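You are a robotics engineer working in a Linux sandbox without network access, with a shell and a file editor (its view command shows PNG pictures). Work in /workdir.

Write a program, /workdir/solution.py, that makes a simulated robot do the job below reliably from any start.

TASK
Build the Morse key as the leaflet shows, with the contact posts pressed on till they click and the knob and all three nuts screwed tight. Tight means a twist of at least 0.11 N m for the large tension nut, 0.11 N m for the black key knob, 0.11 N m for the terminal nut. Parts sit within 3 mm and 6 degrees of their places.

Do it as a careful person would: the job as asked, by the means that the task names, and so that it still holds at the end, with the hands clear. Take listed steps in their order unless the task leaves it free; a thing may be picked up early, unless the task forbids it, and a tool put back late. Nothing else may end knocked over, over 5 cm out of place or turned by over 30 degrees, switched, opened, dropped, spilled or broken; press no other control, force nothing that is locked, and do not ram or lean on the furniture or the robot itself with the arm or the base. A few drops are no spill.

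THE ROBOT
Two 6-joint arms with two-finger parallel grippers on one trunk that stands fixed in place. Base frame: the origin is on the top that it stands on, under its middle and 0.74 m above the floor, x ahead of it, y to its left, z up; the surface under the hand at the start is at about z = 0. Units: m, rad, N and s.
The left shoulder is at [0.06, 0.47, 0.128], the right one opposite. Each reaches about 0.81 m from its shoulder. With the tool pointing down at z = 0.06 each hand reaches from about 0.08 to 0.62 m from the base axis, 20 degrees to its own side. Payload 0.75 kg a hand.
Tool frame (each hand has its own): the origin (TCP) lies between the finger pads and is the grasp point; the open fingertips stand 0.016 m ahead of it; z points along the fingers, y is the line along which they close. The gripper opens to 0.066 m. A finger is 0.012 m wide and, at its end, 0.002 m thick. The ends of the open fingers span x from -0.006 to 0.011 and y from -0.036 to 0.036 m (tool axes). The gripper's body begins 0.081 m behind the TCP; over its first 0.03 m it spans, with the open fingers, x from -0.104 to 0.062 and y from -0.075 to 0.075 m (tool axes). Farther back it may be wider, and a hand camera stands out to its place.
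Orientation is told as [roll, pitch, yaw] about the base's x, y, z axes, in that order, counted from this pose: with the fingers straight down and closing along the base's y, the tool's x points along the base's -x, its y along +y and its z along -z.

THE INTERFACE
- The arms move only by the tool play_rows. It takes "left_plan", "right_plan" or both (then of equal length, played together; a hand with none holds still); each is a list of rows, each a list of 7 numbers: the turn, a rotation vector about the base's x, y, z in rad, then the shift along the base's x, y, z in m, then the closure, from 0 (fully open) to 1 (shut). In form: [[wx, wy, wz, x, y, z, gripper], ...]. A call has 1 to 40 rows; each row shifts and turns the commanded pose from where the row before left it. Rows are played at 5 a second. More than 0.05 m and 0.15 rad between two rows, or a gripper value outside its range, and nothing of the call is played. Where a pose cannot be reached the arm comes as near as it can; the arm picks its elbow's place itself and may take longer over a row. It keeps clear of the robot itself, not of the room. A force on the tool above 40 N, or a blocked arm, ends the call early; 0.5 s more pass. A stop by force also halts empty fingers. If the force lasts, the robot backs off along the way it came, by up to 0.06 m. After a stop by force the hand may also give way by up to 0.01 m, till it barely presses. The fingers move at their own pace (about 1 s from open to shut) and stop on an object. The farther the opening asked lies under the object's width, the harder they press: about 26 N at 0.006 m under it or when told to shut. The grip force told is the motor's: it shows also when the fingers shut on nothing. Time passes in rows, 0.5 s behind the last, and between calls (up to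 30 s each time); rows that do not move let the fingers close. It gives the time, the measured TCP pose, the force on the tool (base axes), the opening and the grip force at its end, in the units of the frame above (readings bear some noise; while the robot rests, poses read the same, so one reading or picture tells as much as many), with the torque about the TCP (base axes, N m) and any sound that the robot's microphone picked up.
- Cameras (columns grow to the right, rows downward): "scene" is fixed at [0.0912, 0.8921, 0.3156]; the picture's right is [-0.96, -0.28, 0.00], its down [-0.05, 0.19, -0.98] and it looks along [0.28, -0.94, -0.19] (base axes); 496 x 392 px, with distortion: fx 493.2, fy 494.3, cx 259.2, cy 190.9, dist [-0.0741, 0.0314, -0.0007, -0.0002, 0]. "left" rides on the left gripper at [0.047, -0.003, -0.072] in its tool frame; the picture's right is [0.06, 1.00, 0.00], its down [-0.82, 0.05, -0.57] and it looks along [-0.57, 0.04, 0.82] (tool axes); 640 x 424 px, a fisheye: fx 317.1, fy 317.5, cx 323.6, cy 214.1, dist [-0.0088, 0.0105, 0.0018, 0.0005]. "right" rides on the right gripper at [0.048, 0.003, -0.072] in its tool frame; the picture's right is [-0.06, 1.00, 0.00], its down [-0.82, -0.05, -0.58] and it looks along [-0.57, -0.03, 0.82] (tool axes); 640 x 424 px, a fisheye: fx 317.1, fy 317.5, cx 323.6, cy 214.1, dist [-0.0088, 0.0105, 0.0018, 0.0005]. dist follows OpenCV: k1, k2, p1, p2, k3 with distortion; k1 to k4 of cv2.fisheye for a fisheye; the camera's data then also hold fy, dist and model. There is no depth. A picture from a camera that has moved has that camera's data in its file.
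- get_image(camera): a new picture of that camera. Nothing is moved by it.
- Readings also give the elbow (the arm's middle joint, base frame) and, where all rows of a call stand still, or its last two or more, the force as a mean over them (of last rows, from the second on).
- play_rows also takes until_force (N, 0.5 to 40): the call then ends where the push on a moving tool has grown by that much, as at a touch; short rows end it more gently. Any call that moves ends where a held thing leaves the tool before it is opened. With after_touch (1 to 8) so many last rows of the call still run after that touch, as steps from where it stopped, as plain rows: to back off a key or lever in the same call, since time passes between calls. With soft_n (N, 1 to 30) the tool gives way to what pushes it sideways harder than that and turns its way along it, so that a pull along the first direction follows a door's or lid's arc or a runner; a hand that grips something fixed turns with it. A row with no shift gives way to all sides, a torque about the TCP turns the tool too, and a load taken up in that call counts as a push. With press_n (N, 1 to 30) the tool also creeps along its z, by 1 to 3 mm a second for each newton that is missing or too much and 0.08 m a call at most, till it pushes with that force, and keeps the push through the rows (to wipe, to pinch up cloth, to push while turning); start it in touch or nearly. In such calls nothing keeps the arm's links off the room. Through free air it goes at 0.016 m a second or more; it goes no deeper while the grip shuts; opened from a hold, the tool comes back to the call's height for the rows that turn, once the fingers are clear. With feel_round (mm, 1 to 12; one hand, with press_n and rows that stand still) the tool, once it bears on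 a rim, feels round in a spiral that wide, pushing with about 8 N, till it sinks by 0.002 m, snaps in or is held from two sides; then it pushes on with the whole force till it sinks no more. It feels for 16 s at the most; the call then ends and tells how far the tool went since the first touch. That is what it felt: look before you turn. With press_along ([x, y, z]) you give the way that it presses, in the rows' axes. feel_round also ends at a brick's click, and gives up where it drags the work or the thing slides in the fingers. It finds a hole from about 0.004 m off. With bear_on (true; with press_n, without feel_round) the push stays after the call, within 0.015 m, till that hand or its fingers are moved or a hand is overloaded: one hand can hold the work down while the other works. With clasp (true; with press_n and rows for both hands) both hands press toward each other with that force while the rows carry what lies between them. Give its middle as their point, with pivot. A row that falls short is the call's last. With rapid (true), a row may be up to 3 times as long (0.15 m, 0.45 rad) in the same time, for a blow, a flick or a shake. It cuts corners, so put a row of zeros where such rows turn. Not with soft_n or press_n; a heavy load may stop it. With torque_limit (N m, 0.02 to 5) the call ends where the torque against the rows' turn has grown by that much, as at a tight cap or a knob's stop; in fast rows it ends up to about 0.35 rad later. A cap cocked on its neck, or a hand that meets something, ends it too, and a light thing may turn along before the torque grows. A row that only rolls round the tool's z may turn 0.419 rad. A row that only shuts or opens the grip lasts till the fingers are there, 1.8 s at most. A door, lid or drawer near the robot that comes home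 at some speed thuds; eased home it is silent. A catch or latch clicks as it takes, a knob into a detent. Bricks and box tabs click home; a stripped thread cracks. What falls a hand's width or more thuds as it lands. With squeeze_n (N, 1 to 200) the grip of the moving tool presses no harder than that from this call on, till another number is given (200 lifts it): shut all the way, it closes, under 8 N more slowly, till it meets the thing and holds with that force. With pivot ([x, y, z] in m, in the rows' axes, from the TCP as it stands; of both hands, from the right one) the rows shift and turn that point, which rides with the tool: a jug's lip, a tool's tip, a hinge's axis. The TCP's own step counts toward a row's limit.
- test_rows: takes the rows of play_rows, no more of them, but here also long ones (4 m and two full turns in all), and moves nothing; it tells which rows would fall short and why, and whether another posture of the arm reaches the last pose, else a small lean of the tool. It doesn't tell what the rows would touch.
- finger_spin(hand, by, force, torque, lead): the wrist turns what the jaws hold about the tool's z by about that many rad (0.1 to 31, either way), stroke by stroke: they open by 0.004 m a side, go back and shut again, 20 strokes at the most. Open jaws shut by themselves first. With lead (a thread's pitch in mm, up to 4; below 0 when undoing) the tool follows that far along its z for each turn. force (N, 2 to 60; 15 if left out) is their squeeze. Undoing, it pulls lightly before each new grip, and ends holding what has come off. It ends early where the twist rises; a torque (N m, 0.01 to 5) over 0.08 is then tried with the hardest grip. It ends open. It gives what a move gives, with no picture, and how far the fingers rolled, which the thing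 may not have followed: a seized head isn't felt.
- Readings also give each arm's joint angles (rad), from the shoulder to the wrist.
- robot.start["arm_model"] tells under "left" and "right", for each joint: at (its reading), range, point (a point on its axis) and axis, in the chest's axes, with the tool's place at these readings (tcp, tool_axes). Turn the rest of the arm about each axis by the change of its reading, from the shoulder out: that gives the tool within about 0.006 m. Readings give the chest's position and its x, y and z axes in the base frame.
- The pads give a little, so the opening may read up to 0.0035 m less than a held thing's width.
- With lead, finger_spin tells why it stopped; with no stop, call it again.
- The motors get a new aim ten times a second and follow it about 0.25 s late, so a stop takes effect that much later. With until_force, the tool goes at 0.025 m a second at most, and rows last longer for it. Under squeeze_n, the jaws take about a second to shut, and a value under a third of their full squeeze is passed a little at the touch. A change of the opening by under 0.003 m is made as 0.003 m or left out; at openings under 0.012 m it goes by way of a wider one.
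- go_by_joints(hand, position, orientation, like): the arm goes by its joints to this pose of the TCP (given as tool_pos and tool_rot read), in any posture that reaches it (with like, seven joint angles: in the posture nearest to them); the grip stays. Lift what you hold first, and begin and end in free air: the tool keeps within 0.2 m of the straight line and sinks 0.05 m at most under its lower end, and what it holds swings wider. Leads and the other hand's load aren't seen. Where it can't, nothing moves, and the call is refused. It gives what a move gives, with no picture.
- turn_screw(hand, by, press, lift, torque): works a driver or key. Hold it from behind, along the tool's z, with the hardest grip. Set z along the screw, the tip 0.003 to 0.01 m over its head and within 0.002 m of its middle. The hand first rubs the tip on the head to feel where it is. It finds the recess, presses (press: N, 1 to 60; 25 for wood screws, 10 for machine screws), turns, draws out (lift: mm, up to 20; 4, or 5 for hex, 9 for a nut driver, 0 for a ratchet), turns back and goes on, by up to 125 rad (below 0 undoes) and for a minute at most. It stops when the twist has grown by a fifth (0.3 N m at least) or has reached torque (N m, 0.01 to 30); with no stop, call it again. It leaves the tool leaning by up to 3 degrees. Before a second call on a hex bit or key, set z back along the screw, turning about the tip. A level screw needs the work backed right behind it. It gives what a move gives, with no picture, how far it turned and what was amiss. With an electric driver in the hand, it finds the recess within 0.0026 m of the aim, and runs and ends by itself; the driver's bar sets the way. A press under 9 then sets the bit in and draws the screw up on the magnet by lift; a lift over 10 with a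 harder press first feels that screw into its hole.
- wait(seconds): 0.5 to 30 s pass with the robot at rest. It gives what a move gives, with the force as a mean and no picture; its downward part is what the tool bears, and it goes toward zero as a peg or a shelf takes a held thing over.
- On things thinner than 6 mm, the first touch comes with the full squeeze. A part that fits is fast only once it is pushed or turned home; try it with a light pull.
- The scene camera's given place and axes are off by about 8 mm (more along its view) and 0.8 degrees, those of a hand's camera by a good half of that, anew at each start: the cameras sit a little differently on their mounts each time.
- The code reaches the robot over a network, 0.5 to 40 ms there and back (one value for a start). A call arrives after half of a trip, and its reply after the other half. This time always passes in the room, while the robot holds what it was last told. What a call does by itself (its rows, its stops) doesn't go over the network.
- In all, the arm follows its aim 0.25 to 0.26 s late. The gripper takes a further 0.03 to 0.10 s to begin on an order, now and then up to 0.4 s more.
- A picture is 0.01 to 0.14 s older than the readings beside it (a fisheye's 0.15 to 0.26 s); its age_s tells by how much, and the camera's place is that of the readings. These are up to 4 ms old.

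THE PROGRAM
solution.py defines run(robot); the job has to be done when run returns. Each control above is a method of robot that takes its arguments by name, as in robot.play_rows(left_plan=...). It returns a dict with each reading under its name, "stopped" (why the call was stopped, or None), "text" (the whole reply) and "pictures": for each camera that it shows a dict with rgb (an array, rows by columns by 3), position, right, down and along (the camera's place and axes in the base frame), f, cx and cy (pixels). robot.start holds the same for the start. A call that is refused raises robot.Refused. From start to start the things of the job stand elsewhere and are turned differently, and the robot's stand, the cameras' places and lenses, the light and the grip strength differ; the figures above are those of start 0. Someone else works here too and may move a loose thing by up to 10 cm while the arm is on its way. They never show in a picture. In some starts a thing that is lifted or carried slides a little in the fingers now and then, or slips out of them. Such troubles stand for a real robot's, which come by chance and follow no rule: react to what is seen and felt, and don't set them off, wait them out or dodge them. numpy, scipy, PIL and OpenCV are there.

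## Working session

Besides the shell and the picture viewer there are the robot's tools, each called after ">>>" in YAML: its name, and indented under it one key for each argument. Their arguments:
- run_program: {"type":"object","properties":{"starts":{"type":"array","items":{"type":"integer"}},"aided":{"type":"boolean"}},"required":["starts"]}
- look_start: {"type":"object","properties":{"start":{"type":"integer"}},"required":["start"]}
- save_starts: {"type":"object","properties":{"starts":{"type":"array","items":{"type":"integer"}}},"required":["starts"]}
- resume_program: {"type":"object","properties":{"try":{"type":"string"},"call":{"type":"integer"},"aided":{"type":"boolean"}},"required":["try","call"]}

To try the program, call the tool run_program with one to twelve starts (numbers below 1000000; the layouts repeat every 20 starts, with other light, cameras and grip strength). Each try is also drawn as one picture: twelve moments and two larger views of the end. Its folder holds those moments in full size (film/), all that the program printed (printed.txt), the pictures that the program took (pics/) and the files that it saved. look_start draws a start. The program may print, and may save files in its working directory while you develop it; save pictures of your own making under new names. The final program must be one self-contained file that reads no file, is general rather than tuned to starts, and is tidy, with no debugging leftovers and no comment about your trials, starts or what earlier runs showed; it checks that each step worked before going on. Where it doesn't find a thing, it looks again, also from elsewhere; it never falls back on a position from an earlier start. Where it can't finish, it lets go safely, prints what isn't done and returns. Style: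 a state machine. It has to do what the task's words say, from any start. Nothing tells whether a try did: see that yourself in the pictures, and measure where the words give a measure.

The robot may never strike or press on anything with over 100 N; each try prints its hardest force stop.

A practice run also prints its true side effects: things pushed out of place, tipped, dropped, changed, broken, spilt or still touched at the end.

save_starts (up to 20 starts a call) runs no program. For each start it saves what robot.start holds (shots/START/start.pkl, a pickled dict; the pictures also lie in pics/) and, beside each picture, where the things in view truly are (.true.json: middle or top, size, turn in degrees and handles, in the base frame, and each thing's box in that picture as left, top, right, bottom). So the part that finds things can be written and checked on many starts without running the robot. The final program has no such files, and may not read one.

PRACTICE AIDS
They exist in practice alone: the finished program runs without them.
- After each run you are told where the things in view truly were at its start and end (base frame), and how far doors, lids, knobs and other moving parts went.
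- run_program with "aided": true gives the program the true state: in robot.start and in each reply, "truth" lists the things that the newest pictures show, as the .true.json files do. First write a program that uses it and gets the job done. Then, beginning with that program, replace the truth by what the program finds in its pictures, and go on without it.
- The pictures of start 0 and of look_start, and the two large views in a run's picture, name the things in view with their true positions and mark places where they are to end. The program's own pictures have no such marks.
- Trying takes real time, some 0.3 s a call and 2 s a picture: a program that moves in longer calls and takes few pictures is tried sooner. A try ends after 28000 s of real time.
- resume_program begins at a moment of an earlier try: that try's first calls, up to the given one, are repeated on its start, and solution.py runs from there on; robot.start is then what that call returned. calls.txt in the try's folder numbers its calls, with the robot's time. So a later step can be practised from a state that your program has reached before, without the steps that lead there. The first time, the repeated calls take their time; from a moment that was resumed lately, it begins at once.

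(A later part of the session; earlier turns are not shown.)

```bash
cd /workdir; cat src/h_parts.py src/f_hand.py
```

```text
# --------------------------------------------------------------------------
# Finding the loose parts
# --------------------------------------------------------------------------

# A tint is (log red/green, log blue/green), counted from the board's. Each colour spans a line between two tints.
PAINT_TINTS = [((-0.05, 0.095), (-0.08, 0.2)), ((0.0, -0.33), (0.2, -0.78)), ((0.55, 0.06), (1.1, 0.15)),
               ((-0.5, -0.17), (-0.95, -0.42)), ((0.29, -0.03), (0.36, -0.05))]
GROUND_TINTS = [((0, 0), (-0.27, 0.05)), ((0, 0), (0.18, -0.18)), ((-0.14, 0.135), (-0.17, 0.135))]
TINT_STEP = 0.01


def paint_table():
    """For each tint, how surely it is each paint (0 to 255)."""
    tints = (np.indices((256, 256)).transpose(1, 2, 0) - 128) * TINT_STEP
    distances = []
    for a, b in np.array(PAINT_TINTS + GROUND_TINTS):
        share = np.clip((tints - a) @ (b - a) / ((b - a) @ (b - a)), 0, 1)
        distances.append(np.linalg.norm(tints - a - share[..., None] * (b - a), axis=-1))
    own = distances[:len(PAINT_TINTS)]
    others = [np.min(distances[:k] + distances[k + 1:], 0) for k in range(len(own))]
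    return np.stack([255 * np.clip(0.5 + (b - a) / (b + a), 0, 1) for a, b in zip(own, others)], -1).astype(np.uint8)


PAINT_TABLE = paint_table()


def tones(rgb):
    """The tint and the log of the brightness."""
    logs = np.log(rgb + np.float32(6))
    return np.stack([logs[..., 0] - logs[..., 1], logs[..., 2] - logs[..., 1], logs.mean(-1)], -1)


def board_tone(view):
    x, y = np.meshgrid(np.linspace(-0.13, 0.13, 40), np.linspace(-0.28, 0.28, 80))
    pixels = view.project(np.stack([x, y, np.full(x.shape, BOARD_TOP)], -1)[(np.abs(x) > 0.1) | (np.abs(y) > 0.075)])
    pixels = pixels[view.shows(pixels)]
    return np.median(tones(view.sample(view.rgb, pixels)), 0) if len(pixels) > 60 else None


def covered(view, things, margin):
    """The pixels that these shapes cover, and so many more all round."""
    image = np.zeros_like(view.free)
    for shape, T in things:
        for solid in shape.solids:
            points = apply(inverse(view.camera) @ T, np.vstack([solid.edges[:, 0], solid.corners]))
            pixels = view.pixels(points[points[:, 2] > 0.2 * np.linalg.norm(points, axis=1)])
            if len(pixels) > 2:
                cv2.fillConvexPoly(image, cv2.convexHull(np.round(pixels).astype(np.int32)), 1)
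    return cv2.dilate(image, np.ones((2 * margin + 1,) * 2, np.uint8)) > 0


def sort_paints(view, white, known, base):
    """Give a view its paints, and the pixels that known things leave clear (on the black base, the bright ones)."""
    tone = tones(cv2.GaussianBlur(view.rgb.astype(np.float32), (0, 0), 0.8)) - white
    index = np.clip(np.round(tone[..., :2] / TINT_STEP) + 128, 0, 255).astype(int)
    view.white, view.paints = white, PAINT_TABLE[index[..., 0], index[..., 1]].transpose(2, 0, 1).copy()
    clear = (view.free > 0) & ~covered(view, known, 3)
    face = clear & covered(view, [(BASE_FACE, base)], 0)
    bright = tone[..., 2] > np.median(tone[face, 2]) + 0.35 if face.any() else face
    view.clear = np.uint8(clear & (~covered(view, [(BASE, base)], 2) | face & bright))


def find_leaflet(views):
    place = lambda x: [inverse(view.camera) @ flat_pose(x) for view in views]
    probe = lambda poses, span: [Probes(view, LEAFLET, local, span, greener_outside)
                                 for view, local in zip(views, poses)]
    found = adjust(probe, place, (BOARD_HALF[0] + 0.035, 0, 0), np.array([0.015, 0.05, 2 * DEG]), (70, 30, 10, 4))[0]
    return flat_pose(found - X * 1.5 * MM)


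def find_blobs(views, terrain, searched):
    """The patches of each paint at the places that are to be searched, as points two millimetres apart."""
    x, y = np.meshgrid(np.arange(-0.27, 0.24, 2 * MM), np.arange(-0.45, 0.45, 2 * MM), indexing="ij")
    points = np.stack([x, y, 0 * x], -1)
    points[..., 2] = np.minimum(terrain.under(points), BASE_TOP) + 7 * MM
    votes, total = np.zeros((len(PAINT_TINTS),) + x.shape), np.full(x.shape, 0.33 ** -4)
    for view in views:
        pixels = view.project(points)
        weight = view.sample(view.clear, pixels) / np.square(np.square(points - view.camera[:3, 3]).sum(-1))
        votes += [weight * view.sample(paint, pixels) / 255 for paint in view.paints]
        total += weight
    for paint, share in enumerate(votes / total * searched(points)):
        labels, _ = ndimage.label(ndimage.gaussian_filter(share, 0.7) > 0.36)
        for label in np.flatnonzero(np.bincount(labels.ravel())[1:] >= 8) + 1:
            yield paint, points[labels == label]


def nearest_views(views, centre, reach):
    """The two to four views that show a spot best."""
    around = centre + reach * np.array([0 * X, X, -X, Y, -Y])
    shown = [np.mean(2 * v.sample(v.clear, v.project(around)) + v.shows(v.project(around))) for v in views]
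    worth = [share ** 2 / norm(centre - view.camera[:3, 3]) for share, view in zip(shown, views)]
    ranked = zip(np.argsort(worth)[::-1], (0, 0.02, 0.62, 0.62))
    return [views[k] for k, least in ranked if worth[k] >= least * max(worth)]


def hollowness(view, T):
    """How much darker than its rim the end of a post shows in the middle, if that end faces the camera."""
    if unit(T[:3, 3] - view.camera[:3, 3]) @ T[:3, 2] < 0.3:
        return 0.0
    rings = np.array([apply(T, circle(radius * MM, 0 * Z, count=16)) for radius in (0.8, 1.8, 2.6, 5.2)])
    light = tones(view.sample(view.rgb, view.project(rings)))[..., 2]
    return np.percentile(light[-1], 30) - np.sort(light[:-1], None)[:10].mean()


WALL, TOP, HOLE = 1, 2, 3


class Patch:
    """A part's paint round a spot as several views show it, laid flat on a level."""

    def __init__(self, views, kind, centre):
        half = 0.016 + 1.15 * max(kind.radius, kind.height)
        self.views, self.centre, self.cell = views, centre, max(0.6 * MM, half / 85)
        self.middle, self.most = round(half / self.cell), round(0.009 / self.cell)
        offsets = (np.indices((2 * self.middle + 1,) * 2)[::-1].transpose(1, 2, 0) - self.middle) * self.cell
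        pixels = [view.project(centre + np.dstack([offsets, 0 * offsets[..., 0]])) for view in views]
        self.clear = np.array([view.sample(view.clear, p) for view, p in zip(views, pixels)], np.float32)
        self.paint = self.clear * np.float32([view.sample(view.paints[kind.paint], p) / 255
                                              for view, p in zip(views, pixels)])
        self.tones = np.array([tones(view.sample(view.rgb, p)) - view.white for view, p in zip(views, pixels)])

    def draw(self, shape, poses):
        """For each view, what shows where: holes, faces that mirror the sky, and walls that may mirror the ground."""
        images = np.zeros(self.paint.shape, np.uint8)
        for view, T, image in zip(self.views, poses, images):
            eye, own_eye = view.camera[:3, 3], apply(inverse(T), view.camera[:3, 3])

            def fill(points, value):
                rays = apply(T, points) - eye
                cast = eye + rays * (self.centre[2] - eye[2]) / rays[:, 2:]
                cast = (cast - self.centre)[:, :2] / self.cell + self.middle
                cv2.fillConvexPoly(image, cv2.convexHull(np.round(cast * 8).astype(np.int32)), value, cv2.LINE_4, 3)

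            for solid in sorted(shape.solids, key=lambda s: -norm(s.corners.mean(0) - own_eye)):
                fill(solid.corners, WALL)
                sight = unit(own_eye - solid.spots)
                facing = (sight * solid.normals).sum(1, keepdims=True)
                skyward = np.flatnonzero((facing[:, 0] > 0) & ((2 * facing * solid.normals - sight) @ T[2, :3] > 0.1))
                if len(skyward):
                    fill(np.vstack([solid.faces[k] for k in skyward]), TOP)
            for mouth in shape.rims:
                if unit(own_eye - mouth[0, 0]) @ mouth[0, 2] > 0.35:
                    fill(mouth[:, 0], HOLE)
        return images

    def best_shift(self, shape, T):
        """How much paint and little else a shape can cover when shifted, and its pose then."""
        most = self.most
        images = self.draw(shape, [T] * len(self.views))[:, most:-most, most:-most]
        weights = np.float32([[0, 0], [1, 0.25], [1, 1], [1, 0]])
        gain = sum(cv2.matchTemplate(np.dstack([paint, paint - clear]), weights[image], cv2.TM_CCORR)
                   for paint, clear, image in zip(self.paint, self.clear, images))
        row, column = np.unravel_index(gain.argmax(), gain.shape)
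        return gain.max(), shifted(T, np.array([column - most, row - most, 0]) * self.cell)

    def widened(self, masks, by):
        wide = 2 * round(by / self.cell) + 1
        return ndimage.maximum_filter(masks, (1, wide, wide))

    def agreement(self, kind, poses):
        """How well a part's outlines, holes and tone agree with the pictures (about 1 at best)."""
        images = self.draw(kind.shape, poses)
        inside, holes = images > 0, (images == HOLE) & (self.clear > 0)
        lacking = ((self.clear - self.paint) * np.array([0, 0.25, 0.35 if kind is SPRING else 1, 0])[images]).sum()
        score = (self.paint * inside).sum() / ((self.paint * self.widened(inside, 5 * MM)).sum() + lacking + 30)
        mouths = self.widened(holes, 2 * MM) & inside & ~holes & (self.clear > 0)
        for light, hole, mouth in zip(self.tones[..., 2], holes, mouths):
            if min(hole.sum(), mouth.sum()) > 3:
                darker = np.median(light[mouth]) - np.percentile(light[hole], 35)
                score += np.clip(darker - 0.2, -0.3, 0.3) * 0.5 / len(images)
        tops = (images == TOP) & (self.paint > 0.5)
        if kind.tone and tops.any():
            off_tone = (np.median(self.tones[tops], 0)[1:] - kind.tone) / (0.03, 0.3)
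            score -= 0.02 * np.minimum(np.square(off_tone), 9).sum()
        return score


def resting_poses(kind, centre, direction, levels):
    """The ways in which a part may lie about here, each with whether it then rests on one level alone."""
    if kind is LEVER:
        turns = [(about(2, direction + end + d * DEG) @ about(0, roll * DEG), roll == 0)
                 for end in (0, math.pi) for d in (-4, 0, 4) for roll in (0, -30, 30)]
    else:
        tilts = {tilt: 16 if kind.round else 24 for tilt in kind.rests}
        if len(levels) > 1:
            tilts.update({tilt: 12 for tilt in (25, 55, 125, 155) if tilt < max(kind.rests)})
        turns = [(about(2, math.tau * k / count) @ about(1, tilt * DEG), tilt in kind.rests)
                 for tilt, count in tilts.items() for k in range(1 if kind.round and tilt % 180 == 0 else count)]
    underside = kind.shape.solids[0].corners if kind is LEVER else kind.shape.corners
    for (R, flat), level in itertools.product(turns, levels):
        yield pose(np.r_[(centre - R @ kind.middle)[:2], level - (underside @ R[2]).min()], R), flat


def fit_part(views, kind, T, spread, spans=(7, 3), screens=(), start=np.zeros(6)):
    """Fit a part to the edges, expected at T and first tried a step from there.

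    Each view may be a little off, most in depth.
    Returns the part's pose, its pose for each view, and the edges' support.
    """
    centred, back = T @ pose(kind.middle), pose(-kind.middle)
    eyes = inverse(np.array([view.camera for view in views]))
    sights = [centred[:3, 3] - view.camera[:3, 3] for view in views]
    frames = np.array([norm(sight) * turn_onto(Z, unit(sight)) for sight in sights])
    sideways = 0.004 if len(views) > 1 else 1e-5
    each = lambda x: shifted(moved(centred, x[:6]) @ back, (frames @ x[6:].reshape(-1, 3, 1))[..., 0])
    hiding = [[(shape, eye @ place) for shape, place in screens] for eye in eyes]
    probe = lambda poses, span: [Probes(view, kind.shape, local, span, screens=own)
                                 for view, local, own in zip(views, poses, hiding)]
    spread = np.r_[spread, [sideways, sideways, 0.012] * len(views)]
    first = np.r_[start, np.zeros(3 * len(views))]
    step, _, support = adjust(probe, lambda x: eyes @ each(x), first, spread, spans, 0 * first)
    support = np.concatenate(support)
    return moved(centred, step[:6]) @ back, each(step), support.sum() / (len(support) + 3)


LEVELS = (0.0, BOARD_TOP, 0.018, BASE_TOP)
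FLAT = np.array([0.2 * DEG, 0.2 * DEG, 8 * DEG, 2.5 * MM, 2.5 * MM, 0.15 * MM])
LEANING = np.r_[[8 * DEG] * 3, [2.5 * MM] * 3]
NEARLY = np.array([0.3 * DEG, 0.3 * DEG, 4 * DEG, 2.5 * MM, 2.5 * MM, 0.3 * MM])


def recognise(views, kind, centre, direction, terrain):
    """The best pose of a part of this kind at a spot, with its score."""
    reach = max(kind.radius, kind.height / 2) + 0.006
    if kind is LEVER:
        heights = terrain.under(centre + np.outer(np.linspace(-reach, reach, 40), heading(direction)))
        heights = heights[heights >= heights[17:23].min()]
    else:
        heights = terrain.under(centre + np.vstack([circle(share * reach, np.zeros(3)) for share in (0.3, 0.6, 1)]))
    levels = [level for level in LEVELS if np.abs(heights - level).min() < 0.6 * MM] or [BOARD_TOP]
    patch = Patch(nearest_views(views, centre, 0.7 * kind.radius), kind, centre)
    trials = []
    for T, flat in resting_poses(kind, centre, direction, levels):
        gain, T = patch.best_shift(kind.shape, T)
        trials.append((gain - 2 * abs(gain) * terrain.unrest(kind, T) - 0.1 * abs(gain) * (not flat), T, flat))
    trials.sort(key=lambda trial: -trial[0])

    def fits_from(T, flat):
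        for spread, penalty in [(FLAT, 0)] * flat + [(LEANING, 0.07)] * (len(levels) > 1 or not flat):
            found, poses, support = fit_part(patch.views, kind, T, spread, (12, 6, 3) if kind is LEVER else (8, 5, 3))
            score = patch.agreement(kind, poses) + 0.5 * (support - 0.6) - penalty - terrain.unrest(kind, found)
            yield score, found, spread is FLAT

    fits, tried = [(-1.0, trials[0][1], False)], []
    for gain, T, flat in trials:
        if len(tried) < 9 and gain >= 0.55 * trials[0][0] and not any(alike(kind, T, other) for other in tried):
            tried.append(T)
            fits += fits_from(T, flat)
    if kind is not POST:
        return max(fits, key=lambda fit: fit[0])[:2]
    _, T, flat = max(fits, key=lambda fit: fit[0])
    ends = [max(fits_from(start, flat), key=lambda fit: fit[0]) for start in (T, T @ kind.end_for_end)]
    hollow = lambda T: np.clip(max(hollowness(view, T) for view in patch.views), 0, 1)
    return max(ends, key=lambda fit: fit[0] + 0.2 * hollow(fit[1]))[:2]


def confirm(view, kind, T):
    """The score and pose of a part that is expected close to pose T."""
    patch = Patch([view], kind, apply(T, kind.middle))
    options = []
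    for start in (T, patch.best_shift(kind.shape, T)[1]):
        found, poses, support = fit_part([view], kind, start, NEARLY, (12, 6, 3))
        options.append((patch.agreement(kind, poses) + 0.5 * (support - 0.6), found))
    score, found = max(options, key=lambda option: option[0])
    if kind is POST:
        other_way = fit_part([view], kind, found @ kind.end_for_end, NEARLY, (12, 6, 3))[0]
< truncated lines 268-322 >
...f.true_angles(hand, q))[0], own[SHIFT]) @ pose(own[TIP])
        return moved(T, own[LOCAL] * self.nearness(hand, q))

    def rough_angles(self, hand, T):
        """The joint readings for one pose or many, leaving the local error aside."""
        own = self.numbers[self.own[hand.side]]
        true = hand.arm.backward(shifted(inverse(self.robot()) @ T @ pose(-own[TIP]), -own[SHIFT]))
        return 2 * true - self.true_angles(hand, true)

    def angles(self, hand, T):
        """The joint readings at which the tool truly has this pose."""
        local = self.numbers[self.own[hand.side]][LOCAL] * self.nearness(hand, self.rough_angles(hand, T))
        return self.rough_angles(hand, moved(T, -local))

    def expect(self, hand, q):
        """Carry the local error over to this posture; return how tool and base depend on all numbers."""
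        own = self.own[hand.side]
        keep = np.ones(len(self.numbers))
        keep[own[LOCAL]] = share = self.nearness(hand, q)
        self.numbers *= keep
        self.cover *= np.outer(keep, keep)
        self.cover[own[LOCAL], own[LOCAL]] += (1.02 - share ** 2) * LOCAL_SPREAD ** 2
        self.seen_at[hand.side] = q
        R = self.robot()[:3, :3]
        T, J = hand.arm.forward(self.true_angles(hand, q))
        J = np.vstack([R @ J[:3], R @ J[3:]])
        H = np.zeros((9, len(self.numbers)))
        H[3:5, :2], H[:6, 2], H[6:, BASE_PLACE] = np.eye(2), np.r_[Z, np.cross(Z, R @ T[:3, 3])], np.eye(3)
        shifts = np.eye(6)[:, 3:] @ R
        H[:6, own] = np.c_[J, shifts, J[:, 1:3] * hand.arm.loads(q), shifts @ T[:3, :3], np.eye(6)]
        return H

    def learn(self, H, step, cover):
        """Take in that tool and base lay by step from where they were expected, known to within cover."""
        expected = H @ self.cover @ H.T
        gain = self.cover @ H.T @ np.linalg.inv(expected)
        self.numbers += gain @ step
        self.cover -= gain @ (expected - cover) @ gain.T
        self.cover = (self.cover + self.cover.T) / 2


# --------------------------------------------------------------------------
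# A hand: moving it in spite of its joints' friction, and its camera
# --------------------------------------------------------------------------

OPEN = 0.066
ROW_TURN, ROW_ROLL, ROW_SHIFT, MOST_ROWS = 0.145, 0.41, 0.045, 40
JITTER = np.array([1, 2, 2, 1.8, 3, 3]) * 1e-3
PADS = np.array([1.5, 0, 13]) * MM
HELD_SPREAD = np.r_[np.array([1.5, 4, 1.5]) * DEG, np.array([0.6, 0.7, 0.6, 2, 1.5]) * MM]
TOUCH = 12.0
JOINT_CHOICES = [np.flatnonzero([n >> j & 1 for j in range(6)]) for n in range(64)]


def backed_off(tool, by):
    """The tool drawn back as nearly upward as it can go while the fingers slide past what lies between them."""
    closing = tool[..., :3, 1]
    return shifted(tool, by * unit(Z - closing * closing[..., 2:]))


class Hand:
    def __init__(self, robot, side, calibration):
        self.robot, self.side, self.calibration = robot, side, calibration
        self.arm = Arm(robot.start, side)
        self.slack = np.zeros(6)
        self.closure, self.white, self.clicked, self.resting = 0.0, None, False, True
        self.read(robot.start)
        self.mount = inverse(self.told) @ View(robot.start["pictures"][side]).told

    def listen(self, reply):
        self.clicked |= bool(re.search("heard:.*(click|snap)", reply.get("text", "")))
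        return reply

    def read(self, reply):
        get = lambda name: reply[f"{self.side}_{name}"]
        self.stopped, self.gap, self.lift = reply.get("stopped"), get("finger_gap"), get("ft_force")[2]
        self.told = pose(get("tool_pos"), Rotation.from_euler("xyz", get("tool_rot")).as_matrix() @ TOOL_DOWN)
        self.twist = -np.array(get("torque")) @ self.told[:3, 2]
        coarse = self.arm.angles(get("joint angles"))
        T, J = self.arm.forward(coarse)
        weighted = J.T * np.array([1, 1, 1, 60, 60, 60])
        self.q = coarse + np.linalg.solve(weighted @ J + 0.3 * np.eye(6), weighted @ step_between(T, self.told))

    @property
    def tool(self):
        return self.calibration.tool(self, self.q)

    def angles(self, T):
        return self.calibration.angles(self, T)

    def play(self, aims):
        """Play the rows between successive aims of the joints."""
        poses = [self.arm.forward(aim)[0] for aim in aims]
        rows = []
        for a, b in zip(poses, poses[1:]):
            step = step_between(a, b)
            rolling = norm(np.cross(step[:3], a[:3, 2])) < 1e-6 and norm(step[3:]) < 1e-6
            most_turn = ROW_ROLL if rolling else ROW_TURN
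            count = math.ceil(max(norm(step[:3]) / most_turn, norm(step[3:]) / ROW_SHIFT, 1e-9))
            rows += [[float(x) for x in step / count] + [self.closure]] * count
        for first in range(0, len(rows), MOST_ROWS):
            self.read(self.listen(self.robot.play_rows(**{f"{self.side}_plan": rows[first:first + MOST_ROWS]})))
            if self.stopped:
                break
        self.resting = not self.stopped and norm(np.array(rows)[-2:, :6]) < 1e-6

    def drive(self, path, rest=1, take_up=1.0, touching=False):
        """Follow a path of joint readings; a moving joint's aim leads by its friction, an idle one's is centred.

        Where the tool is touching, what it falls short by is kept in mind as a push. Tells whether it ran to the end.
        """
        began = last = self.q
        aims = [last + self.arm.sag(last) + self.slack]
        for q in path:
            slack = take_up * np.clip((q - last) / 3e-4, -1, 1) * self.arm.play(q)
            aims.append(q + self.arm.sag(q) + slack)
            last = q
        self.play(aims + [aims[-1]] * rest)
        self.slack = slack + last - self.q
        if self.stopped:
            self.slack = -self.arm.sag(self.q)
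        elif not touching and self.lift < TOUCH:
            play, way = self.arm.play(self.q), np.sign(self.q - began)
            if len(path) > 1:
                way = np.where(way == np.sign(last - path[-2]), way, 0)
            trust = np.clip(np.abs(self.q - began) / JITTER / 4 - 0.2, 0, 0.8) * np.abs(way)
            self.slack = (1 - trust) * np.clip(self.slack, -play, play) + trust * way * play
        return not self.stopped

    def strain(self, tools):
        """How awkward each of these tool poses is for the arm; infinite where it cannot take it."""
        q = self.calibration.rough_angles(self, tools)
        bent = self.calibration.true_angles(self, q)[..., 2] > LOWEST_ANGLES[2]
        possible = bent & ((q > LOWEST_ANGLES) & (q < HIGHEST_ANGLES)).all(-1)
        excess = np.stack([(0.95 - q[..., 2]) / 0.13, (0.7 - q[..., 4]) / 0.35, (q[..., 4] - 1.8) / 0.25,
                           np.abs(q[..., 3]) / 1.6, np.abs(q[..., 5]) / 5])
        return np.where(possible, np.square(excess.clip(0)).sum(0), np.inf)

    def correction(self, goal, point, tolerance):
        """The small joint step toward a pose that least suffers from friction, and the error it is to mend."""
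        T = self.tool
        arm = T[:3, :3] @ point
        error = np.r_[step_between(T, goal)[:3], apply(goal, point) - apply(T, point)] / tolerance
        R = self.calibration.robot()[:3, :3]
        J = self.arm.forward(self.calibration.true_angles(self, self.q))[1]
        J = np.vstack([R @ J[:3], R @ J[3:] - skew(arm) @ R @ J[:3]]) / tolerance[:, None]
        play, best = self.arm.play(self.q), (np.inf, None)
        for joints in JOINT_CHOICES:
            step, effects = np.zeros(6), J[:, joints].T
            step[joints] = np.linalg.solve(effects @ effects.T + 50 * np.eye(len(joints)), effects @ error)
            doubt = (0.8 * JITTER + 0.08 * np.abs(np.sign(step) * play - self.slack)) * (step != 0)
            cost = np.square(J @ step - error).sum() + np.square(J * doubt).sum()
            if cost < best[0] and (len(joints) or np.abs(error).max() < 1):
                best = (cost, step)
        return best[1], error

    def settle(self, goal, point, across=0.5 * MM, height=1.0 * MM, tilt=0.8 * DEG, tries=7):
        """Bring a point that rides with the tool onto its place in the goal pose; returns how far off it stays."""
        tolerance = np.array([tilt, tilt, tilt, across, across, height])
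        for _ in range(tries):
            step, error = self.correction(goal, point, tolerance)
            if np.abs(error).max() < 1:
                break
            self.drive([self.q + (0.7 if np.abs(error).max() < 3 else 1) * step], take_up=0.9)
            if self.stopped or self.lift > TOUCH + 2:
                self.relax()
                break
        return norm(apply(goal, point) - apply(self.tool, point))

    def line(self, goal, pace=0.02):
        """Joint readings along the straight way to a pose."""
        start = self.tool
        step = step_between(start, goal)
        count = math.ceil(max(norm(step[3:]) / pace, norm(step[:3]) / (3 * pace), 1e-9))
        return [self.angles(moved(start, step * (k + 1) / count)) for k in range(count)]

    def above(self, goal):
        return self.tool[2, 3] - goal[2, 3]

    def offset(self, changes):
        """Lead the joints' aims through these changes, whatever push they hold already."""
        aims = self.q + self.arm.sag(self.q) + self.slack + np.vstack([np.zeros(6), changes])
        self.play(aims)
        self.slack = (self.q if self.stopped else aims[-1]) - self.q - self.arm.sag(self.q)

    def push(self, force):
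        """Lean the joints' aims so that the tool bears straight down with so much more force."""
        self.offset([-force * self.arm.forward(self.q)[1][5] / STIFFNESS])

    def stir(self, radius):
        """Lead the aim once round a level circle by the wrist alone, which leaves the push as it is."""
        level = self.arm.forward(self.q)[1][3:5, 3:5]
        turns = np.linalg.solve(level, circle(radius, 0 * Z, count=10)[:, :2].T).T
        self.offset(np.pad(np.vstack([turns, turns[0], (0, 0)]), ((0, 0), (3, 1))))

    def roll(self, by):
        self.offset(np.outer(np.linspace(0, by, math.ceil(abs(by) / ROW_ROLL + 1e-9) + 1)[1:], np.eye(6)[5]))

    def swung(self, q, rise):
        """The joint readings that raise the tool by a turn of the shoulder alone."""
        return q + np.eye(6)[1] * rise / self.arm.forward(q)[1][5, 1]

    def raised(self, T, rise):
        """The pose from which a dip by so much ends at T."""
        return self.calibration.tool(self, self.swung(self.angles(T), rise))

    def dip(self, goal, force=0):
        """Sink the last millimetres by the shoulder alone, so that the tool does not skid where it is held up."""
        way = self.above(goal)
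        self.drive(np.linspace(self.q, self.swung(self.q, -way), 2 + int(abs(way) / 0.002))[1:], touching=True)
        self.insist(goal, force)

    def lower(self, goal, force=0, pace=0.004, sway=0.0):
        """Go straight down to a pose, rolling to and fro by sway."""
        path = np.array(self.line(goal, pace))
        to_go = np.arange(len(path))[::-1]
        path[:, 5] += sway * np.sin(to_go * math.pi / 3) * np.minimum(1, to_go / 6)
        self.drive(path, touching=True)
        self.insist(goal, force)

    def insist(self, goal, force):
        """While the tool stays above a pose, push harder by up to this force."""
        for _ in range(round(force / 2)):
            if not self.stopped and self.above(goal) > MM:
                self.push(2)

    def relax(self):
        self.drive([self.q])

    def back_off(self, by):
        self.drive(self.line(backed_off(self.tool, by), 0.012))

    def aim_gap(self, gap):
        self.closure = float(np.clip(1 - gap / OPEN, 0, 1))

    def pause(self):
        self.offset(np.zeros(6))

    def grip(self, gap):
        self.aim_gap(gap)
        self.pause()

    def holds(self, width, give=0.0045):
        return self.closure == 1 and -give < self.gap - width < 0.0025

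    def finger_poses(self, gap):
        """The fingers' shapes with their poses in the camera's frame."""
        return [(FINGERS[side], inverse(self.mount) @ pose(Y * side * gap / 2)) for side in (-1, 1)]

    def picture(self):
        """Pictures lag behind the readings, so the hand has to be at rest for one."""
        if not self.resting:
            self.pause()
        view = View(self.listen(self.robot.get_image(camera=self.side))["pictures"][self.side])
        view.camera = self.tool @ self.mount
        view.hand, view.q, view.gap = self, self.q, self.gap
        return view

    def mask_fingers(self, view):
        for shape, local in self.finger_poses(view.gap):
            for solid in shape.solids:
                outline = cv2.convexHull(np.round(view.pixels(apply(local, solid.edges[:, 0]))).astype(np.int32))
                cv2.fillConvexPoly(view.free, outline, 0)
        view.free = cv2.erode(view.free, np.ones((5, 5), np.uint8))

    def fit_mount(self, views, spans=(45, 20, 8, 3)):
        """Find the camera's true place on the hand from the fingers' outlines."""
        cases = [(view, FINGERS[side], pose(Y * side * view.gap / 2)) for view in views for side in (-1, 1)]
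        points = FINGERS[1].edges[:, 0]
        blade = (np.arange(len(points)) < len(FINGERS[1].solids[0].edges)) & (points[:, 2] > -0.045)
        chosen = blade & ((points[:, 0] < 0) | (points[:, 2] > -0.026))
        place = lambda x: [inverse(moved(self.mount, x)) @ finger for _, _, finger in cases]
        probe = lambda poses, span: [Probes(view, shape, local, span, darker_inside, chosen=chosen)
                                     for (view, shape, _), local in zip(cases, poses)]
        step, _, support = adjust(probe, place, np.zeros(6), np.r_[[0.5 * DEG] * 3, [5 * MM] * 3], spans)
        self.mount = moved(self.mount, step)
        return np.concatenate(support).mean()

    def fit_held(self, view, kind, held):
        """The edges' support and the pose of the held part in the tool's frame; it may have slid down or swung."""
        pads, camera, fingers = pose(PADS), inverse(self.mount), self.finger_poses(view.gap)
        down, sight = -self.tool[2, :3] * (1, 0, 1), unit(apply(held, kind.middle) - self.mount[:3, 3])
        moved_by = lambda x: shifted(moved(pads, x[:6]), x[6] * down) @ inverse(pads) @ held
        place = lambda x: [camera @ shifted(moved_by(x), x[7] * sight)]
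        probe = lambda poses, span: [Probes(view, kind.shape, poses[0], span, any_contrast, fingers)]
        best = (-1.0, held)
        for swing, slide in [(0, 0), (0, 4), (15, 0), (-15, 0), (15, 4), (-15, 4), (32, 2), (-32, 2)]:
            start = np.r_[Y * swing * DEG, 0, 0, 0, slide * MM, 0]
            step, _, support = adjust(probe, place, start, HELD_SPREAD, (14, 8, 4))
            score = support[0].sum() / (len(support[0]) + 3) - 0.04 * bool(swing or slide)
            best = max(best, (score, moved_by(step)), key=lambda option: option[0])
            if best[0] > 0.58:
                break
        return best
```

```bash
cd /workdir; sed -n 178,232p src/l_job.py; cat dev/why.py; cat dev/calls.py; cat dev/harness.py; ls runs | tail -15
```

```text
                hand.aim_gap(gap)
                travel(hand, pose((x + dx, side * (y + dy), height), tool_axes(side * yaw)), terrain)
                views.append(hand.picture())
            if self.overviews:
                hand.fit_mount([view for view in views if view.hand is hand], (12, 6, 3))
        for view in views:
            view.hand.mask_fingers(view)
        for view in views * (2 if self.overviews else 1):
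            register(view, self.bench.mounted())
        if self.overviews:
            self.bench.leaflet = find_leaflet(views)
        for view in views:
            self.bench.paint(view)
        self.bench.stray = self.kind if self.surveys else None
        self.bench.take_stock(views, set(self.wanted()))
        self.surveys, self.overviews, self.setbacks_at_survey = self.surveys + 1, [], self.setbacks
        return State.CHOOSE

    def choose(self):
        if self.done == len(STEPS):
            return State.FINISH
        if self.setbacks >= self.setbacks_at_survey + 4 and self.height is None:
            return State.SURVEY
        found = [spot for spot in self.bench.assign(self.wanted()) if spot and spot.kind is self.kind]
        self.spot = max(found, key=lambda spot: (spot.inspected, spot.fits[self.kind][0]), default=None)
        if self.spot is None:
            return self.setback("was not found", State.SURVEY if self.height is None else State.CHECK)
        return State.PLAN if self.spot.inspected else State.INSPECT

    def inspect(self):
        """Make sure what the chosen thing is and how it lies, from close by and from two sides."""
        spot, views = self.spot, []
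        distance = 0.056 + 0.8 * max(0, self.kind.radius - 0.02)
        across = heading(spot.direction + (math.pi / 2 if self.kind is LEVER else 0.5 * self.setbacks))
        for way in (1, -1):
            hands = [self.hand] if views else self.hands
            views.append(self.look_at(spot.centre, way * across + 1.1 * Z, distance, hands))
        if not self.bench.review(spot, views, set(self.wanted()), max(LEAST_SCORE, SURE_SCORE - 0.03 * self.setbacks)):
            self.note_part(None)
        return State.CHOOSE

    # ---- Moving a part

    def plan(self):
        self.passes += 1
        whim = lambda count: self.random.exponential(0.7 * self.setbacks, count)
        self.move = self.planner().plan(self.spot.pose, whim)
        if self.move.hand is None or self.passes > MOST_PASSES:
            self.spot.inspected = False
            return self.setback("could not be brought to its place", State.CHOOSE)
        return State.PICK

    def pick(self):
        move, kind = self.move, self.kind
        hand = self.use(move.hand)
"""why.py run ckpt: plan from a checkpoint and tell what the pick's cost is made of."""
import sys; sys.path.insert(0,'/workdir/dev')
from calls import *
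def why(job,m):
    ter=job.bench.terrain(job.spot); G=(m.part@m.hold)[None]; P,M=hand_points(m.width+m.gap)
    print(describe(m),'strain %.1f crowd %.1f'%(m.hand.strain(G)[0],ter.crowding(G,P,M)[0]),'q',f(m.hand.angles(G[0]),2),'tip',f(apply(G[0],FINGERTIPS)*1e3))
    for k in (0,1):
        D=ter.depths(G,P,M+k)[0]
        for i in np.argsort(-D)[:3]:
            if D[i]>0: print('   need' if k==0 else '   wish',f(P[i]*1e3,0),'at',f(apply(G[0],P[i])*1e3),'by %.1f'%(D[i]*1e3))
if __name__=='__main__':
    job,_=ck(sys.argv[1],int(sys.argv[2])); print(lie(job.kind,job.spot.pose),'leaflet',f(job.bench.leaflet[:2,3]*1e3)); pl=job.planner()
    why(job,pl.plan(job.spot.pose,np.zeros))
"""calls.py run a b side: per-call true tool pose (by the nearest checkpoint's calibration)."""
import sys; sys.path.insert(0,'/workdir/dev')
from harness import *
def log(run):
    L=[]; fl=open('/workdir/runs/%s/log.pkl'%run,'rb')
    while True:
        try: L.append(pickle.load(fl))
        except Exception: return {e['n']:e for e in L}
def ck(run,n):
    fs=sorted(glob.glob('/workdir/runs/%s/ck/*.pkl'%run),key=os.path.getmtime); return restore([x for x in fs if int(os.path.basename(x)[:4])<=n][-1])
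def picture(run,L,n):
    (side,p),=L[n]['r']['pictures'].items(); k=sum(1 for m in L if 0<m<n and L[m]['name']=='get_image')
    fs=sorted((x for x in glob.glob('/workdir/runs/%s/pics/*.png'%run) if not os.path.basename(x).startswith('000_')),key=lambda x:int(os.path.basename(x).split('_')[0]))
    assert side in fs[k]; return side,dict(p,rgb=cv2.imread(fs[k])[...,::-1].copy())
def view_at(run,L,n,job=None,study=True):
    """the picture of call n as the program would have it"""
    job=job or ck(run,n-1)[0]; side,p=picture(run,L,n); h=[h for h in job.hands if h.side==side][0]
    h.read([L[m]['r'] for m in range(n,-1,-1) if L[m]['name']!='get_image'][0]); v=View(p); v.camera=h.tool@h.mount; v.hand,v.q,v.gap=h,h.q,h.gap
    return (job.bench.study(v) if study else v),job
def states(run): return [(m[1],m[2],int(m[3])) for l in open('/workdir/runs/%s/trace.txt'%run) for m in [re.match(r'([A-Z_]+) (\w*) call (\d+)',l)] if m]
def pics(L,a,b): return [n for n in range(a+1,b+1) if n in L and L[n]['name']=='get_image']
def grid_save(ims,cols,fn):
    ims=ims+[0*ims[0]]*(-len(ims)%cols); cv2.imwrite(fn,np.vstack([np.hstack(ims[i:i+cols]) for i in range(0,len(ims),cols)])[...,::-1])
def overlay(v,items,c,half,n=330,gain=True):
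    im,proj=look_at(v,c,half,n); im=bright(im) if gain else im
    for sh,T in items:
        P=apply(T,sh.edges[sh.seen_from(apply(inverse(T),v.camera[:3,3])),0])
        for u in proj(P): cv2.circle(im,tuple(int(x) for x in np.round(u*8)),7,(255,0,255),-1,cv2.LINE_AA,3)
    return im
if __name__=='__main__':
    run,a,b=sys.argv[1],int(sys.argv[2]),int(sys.argv[3]); L=log(run); job,ex=ck(run,a)
    for n in range(a,b+1):
        e=L[n]; r=e['r']
        if e['name']=='get_image':
            print(n,'pic',' '.join('%s t%d y%d z%s'%(f((np.array(t['centre'])-ex['kit'])*1e3,0),t['tilt'],t['yaw'],t['foot_top_z']) for t in r.get('truth',[]) if t['name']==job.kind.name)); continue
        (k,rows),=e['kw'].items(); h=[h for h in job.hands if k.startswith(h.side)][0]; h.read(r); S=np.sum(rows,0)
        print(n,h.side[0],len(rows),'cmd',f(S[3:6]*1e3),'tip',f(apply(h.tool,(.0032,0,.016))*1e3),'F',r[h.side+'_ft_force'],'tw %.2f gap %.1f q5 %.2f'%(h.twist,h.gap*1e3,h.q[5]),' '.join(l for l in r['text'].split('\n') if l.startswith(('heard','stopped'))))
"""Runs the real state machine with a trace, a call log and checkpoints."""
import sys,os,re,time,pickle,traceback,shutil,glob
os.environ.setdefault('OPENBLAS_NUM_THREADS','1')
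import lib
from lib import *
cv2.setNumThreads(1)
U=np.r_[[1/DEG]*3,[1000]*3]
def f(x,n=1): return '['+' '.join('%.*f'%(n,v) for v in np.ravel(x))+']'
def short(k): return {'large tension nut':'tnut','red collar':'red','green collar':'green'}.get(k.name,k.name.split()[-1])
def lie(k,T): return '%s t%.0f d%.0f'%(f(apply(T,Z*k.height/2)*1e3),angle_between(T[:3,2],Z)/DEG,math.degrees(math.atan2(*(T[1::-1,2] if k.round else T[1::-1,0]))))
def describe(m):
    if m.hand is None: return 'NONE'
    G=m.part@m.hold; D=m.goal@m.hold; ln=lambda T:math.degrees(math.atan2(-T[2,0],-T[2,2]))
    return '%s%s %.1f(%d,%d>%d%s)'%(m.hand.side[0].upper(),['fit','stand','lay'][m.purpose],m.cost,math.degrees(math.asin(G[2,1])),ln(G),ln(D),('n' if m.gap==NARROW else '')+('E' if abs(m.hold[2,1])>.7 else ''))+('' if m.purpose==FIT else '@%d,%d'%tuple(m.goal[:2,3]*1e3))
KINDS=[POST,SPRING,CRADLE,RED,GREEN,NUT,LEVER,PLATE,BUSH,KNOB,TENSION_NUT]
CONST={k:v for k,v in vars(lib).items() if isinstance(v,(Kind,Shape))}; CONST.update({'step%d'%k:s for k,s in enumerate(STEPS)})
class Saver(pickle.Pickler):
    def persistent_id(s,o):
        if isinstance(o,Terrain): return 'terrain'
        if isinstance(o,Tap): return 'robot'
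        if isinstance(o,(Kind,Shape,Step)): return next((k for k,v in CONST.items() if v is o),None)
class OldMove:
    def __new__(c,*a): return Move(*(a if len(a)==8 else a[:4]+(None,)+a[4:]))
class Loader(pickle.Unpickler):
    def find_class(s,m,n): return OldMove if n=='Move' else super().find_class(m,n)
def restore(fn,robot=None):
    class L(Loader):
        def persistent_load(s,k): return robot if k=='robot' else CONST.get(k)
    job,extra=L(open(fn,'rb')).load(); job.bench.furnish(); reorder(extra['order']); return job,extra
ALL=list(STEPS)
def reorder(order): STEPS[:]=[ALL[k] for k in (order or [])+[k for k in range(13) if k not in (order or [])]]
class Tap:
    def __init__(s,robot):
        s._r=robot; s.start=robot.start; s.Refused=robot.Refused; s.count=0; s.file=open('log.pkl','wb'); s.out=open('trace.txt','w'); s.clock=0; s.kit=None; s.truth=[]; s.job=None
        s._add('start',{},robot.start,0)
    def say(s,*a): print(*a,file=s.out,flush=True)
    def _add(s,name,kw,r,dt):
        q=dict(r,pictures={c:{a:b for a,b in p.items() if a!='rgb'} for c,p in r['pictures'].items()})
        pickle.dump(dict(name=name,kw=kw,r=q,dt=dt,n=s.count),s.file); s.file.flush(); s.clock=r.get('clock',s.clock); s.last=r
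        for t in r.get('truth',[]):
            if 'board' in t['name'] and s.kit is None: s.kit=np.array([*t['centre'][:2],0])
        if r['pictures']: s.truth=r.get('truth',[])
        odd=[l for l in r['text'].split('\n') if l and not re.match(r'(clock|left_|right_|chest|left joints|right joints|taken|stops so far|head pan)',l)]
        if odd and name!='start': s.say('   !!%d'%s.count,' | '.join(odd)[:300])
    def true(s,k,p):
        c=[t for t in s.truth if t['name']==k.name]
        if not c or s.kit is None: return 'true ?'
        t=min(c,key=lambda t:norm(np.array(t['centre'])-s.kit-p)); return 'true %s t%d y%d'%(f((np.array(t['centre'])-s.kit)*1e3,0),t['tilt'],t['yaw'])
    def __getattr__(s,name):
        g=getattr(s._r,name)
        def call(**kw):
            t=time.time(); s.count+=1; r=g(**kw); s._add(name,kw,r,time.time()-t); return r
        return call
def hook(owner,name,after,before=None):
    g=getattr(owner,name)
    def h(*a,**k):
        b=before(*a,**k) if before else None; r=g(*a,**k); after(r,b,*a,**k); return r
    setattr(owner,name,h)
def instrument(R):
    say=R.say
    def reg(r,b,v,*a):
        if R.job.state not in(State.SURVEY,) or not r: say('   #%d reg'%R.count,r,f(step_between(b[0],v.camera)*U),'base',f(v.hand.calibration.numbers[3:6]*(1e3,1e3,1/DEG)))
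    hook(lib,'register',reg,lambda v,*a:(v.hand.calibration.tool(v.hand,v.q)@v.hand.mount,))
    hook(lib,'confirm',lambda r,b,v,k,T:say('   confirm %.2f'%r[0],lie(k,r[1]),'by',f((r[1]-T)[:3,3]*1e3),R.true(k,T[:3,3])))
    hook(Hand,'fit_held',lambda r,b,h,v,k,T:say('   held %.2f'%r[0],f(step_between(T@pose(k.middle),r[1]@pose(k.middle))*U),'gap %.1f'%(h.gap*1e3),lie(k,h.tool@r[1]),R.true(k,h.tool[:3,3])))
    hook(Hand,'settle',lambda r,b,h,G,p,**k:say('   settle',R.count-b,f(step_between(G@pose(p),h.tool@pose(p))*U)),lambda *a,**k:R.count)
    hook(Hand,'lower',lambda r,b,h,G,*a,**k:say('   lower',R.count-b,f(step_between(G,h.tool)*U),'F',R.last.get(h.side+'_ft_force'),'click' if h.clicked else ''),lambda *a,**k:R.count)
    hook(Hand,'grip',lambda r,b,h,g:g==0 and say('   grip %.1f'%(h.gap*1e3),R.last[h.side+'_grasp_force']))
    def rolled(r,b,h,by):
        if h.closure==1: say('   roll %.2f tw %.2f gap %.1f'%(by,h.twist,h.gap*1e3),f((h.tool[:3,3]-b)*1e3),'at %.2f lag %.0f'%((R.job.turned+by)/6.283,h.slack[5]*1e3))
    hook(Hand,'roll',rolled,lambda h,by:h.tool[:3,3])
    for nm in ('push','stir'): hook(Hand,nm,lambda r,b,h,s,nm=nm:say('    '+nm,s,f((h.tool[:3,3]-b)*1e3),'F',R.last.get(h.side+'_ft_force')),lambda h,*s:h.tool[:3,3])
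    hook(Hand,'dip',lambda r,b,h,G,*a,**k:say('   dip',R.count-b,f(step_between(G,h.tool)*U),'F',R.last.get(h.side+'_ft_force')),lambda *a,**k:R.count)
    hook(Planner,'plan',lambda r,*a:say('   plan',describe(r))); hook(Planner,'plan_on',lambda r,*a:say('   plan_on',describe(r)))
    hook(lib,'travel',lambda r,b,h,G,*a:r or say('   travel short',h.side,f(step_between(G,h.tool)*U)))
    def fits(s): return ' '.join('%s %.2f'%(short(k),v[0]) for k,v in sorted(s.fits.items(),key=lambda kv:-kv[1][0]))
    hook(Bench,'review',lambda r,b,B,s,*a:say('   review',r,fits(s),*([lie(s.kind,s.pose),R.true(s.kind,s.centre)] if r else [])))
    hook(Bench,'take_stock',lambda r,b,B,*a:say('   stock',len(B.clutter),'; '.join('%s %.2f %s'%(short(s.kind),s.fits[s.kind][0],f(s.centre[:2]*1e3,0)) for s in B.spots)))
    def fitted(r,b,V,k,T,spread,*a):
        if spread is ON_THREAD: say('   fit %s %.2f'%(short(k),r[2]),f(step_between(T,r[0])*U),R.true(k,T[:3,3]))
    hook(Job,'sight',lambda r,b,j,a:say('   sight %.2f'%r[0],f(step_between(j.on_pin(),r[1])*U),lie(j.kind,r[1]),R.true(j.kind,r[1][:3,3])))
    hook(Bench,'follow_lever',lambda r,b,B,*a:say('   lever',f(step_between(LEVER_STEP.place,B.lever_play@LEVER_STEP.place)*U),R.true(LEVER,0*Z)))
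    hook(lib,'fit_part',fitted)
    def oops(j,e):
        say('   !!EXC',traceback.format_exc()[-900:]); print('EXC',repr(e))
        if isinstance(e,(NameError,)): open('/workdir/tmp/halt','w')
    hook(Job,'mishap',lambda *a:None,oops)
def main(robot,order=None,stop=99,minutes=110,resume=None,until=None):
    R=Tap(robot); t0=time.time(); os.makedirs('ck',exist_ok=True); shutil.copytree('/workdir/src','src',dirs_exist_ok=True)
    if resume:
        job,extra=restore(resume,R); R.kit,R.count,order=extra['kit'],extra['count'],extra['order']
    reorder(order)
    if not resume: job=Job(R)
    R.job=job; instrument(R); why='end'
    try:
        while job.state is not State.END:
            if job.done>=stop or time.time()-t0>60*minutes or os.path.exists('/workdir/tmp/halt') or (until and until(job)): why='halt'; break
            if not job.overviews: Saver(open('ck/%04d_%s.pkl'%(R.count,job.state.name),'wb')).dump((job,dict(kit=R.kit,count=R.count,order=order)))
            if job.state is not State.CHOOSE: R.say('%s %s call %d sim %.0f real %.0f cpu %.0f'%(job.state.name,short(job.kind) if job.done<13 else '',R.count,R.clock,time.time()-t0,time.process_time()))
            n=job.setbacks; job.advance()
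            if job.setbacks>n: R.say('   SETBACK',job.trouble)
    except Exception as e:
        why=traceback.format_exc()[-900:]
        if isinstance(e,(NameError,)): open('/workdir/tmp/halt','w')
    import resource
    line='%s done %d %s sim %.0f real %.0f cpu %.0f mem %d'%(why,job.done,job.state.name,R.clock,time.time()-t0,time.process_time(),resource.getrusage(0).ru_maxrss/1024); R.say(line); print(line)
def number(): return int(os.getcwd().split('start')[-1])
def checkpoint(robot,run):
    """the checkpoint of this run at the moment that is resumed"""
    rows=[l.split() for l in open('/workdir/runs/%s/calls.txt'%run)]; ns=[int(r[0]) for r in rows if abs(float(r[1])-robot.start['clock'])<0.06]
    fs=[x for x in sorted(glob.glob('/workdir/runs/%s/ck/*.pkl'%run),key=os.path.getmtime) if int(os.path.basename(x)[:4]) in ns]
    return fs[-1]
024_start50
025_start50
026_start50
027_start41
027_start45
027_start52
027_start53
027_start54
027_start57
027_start58
027_start59
027_start60
027_start67
027_start68
027_start70
```

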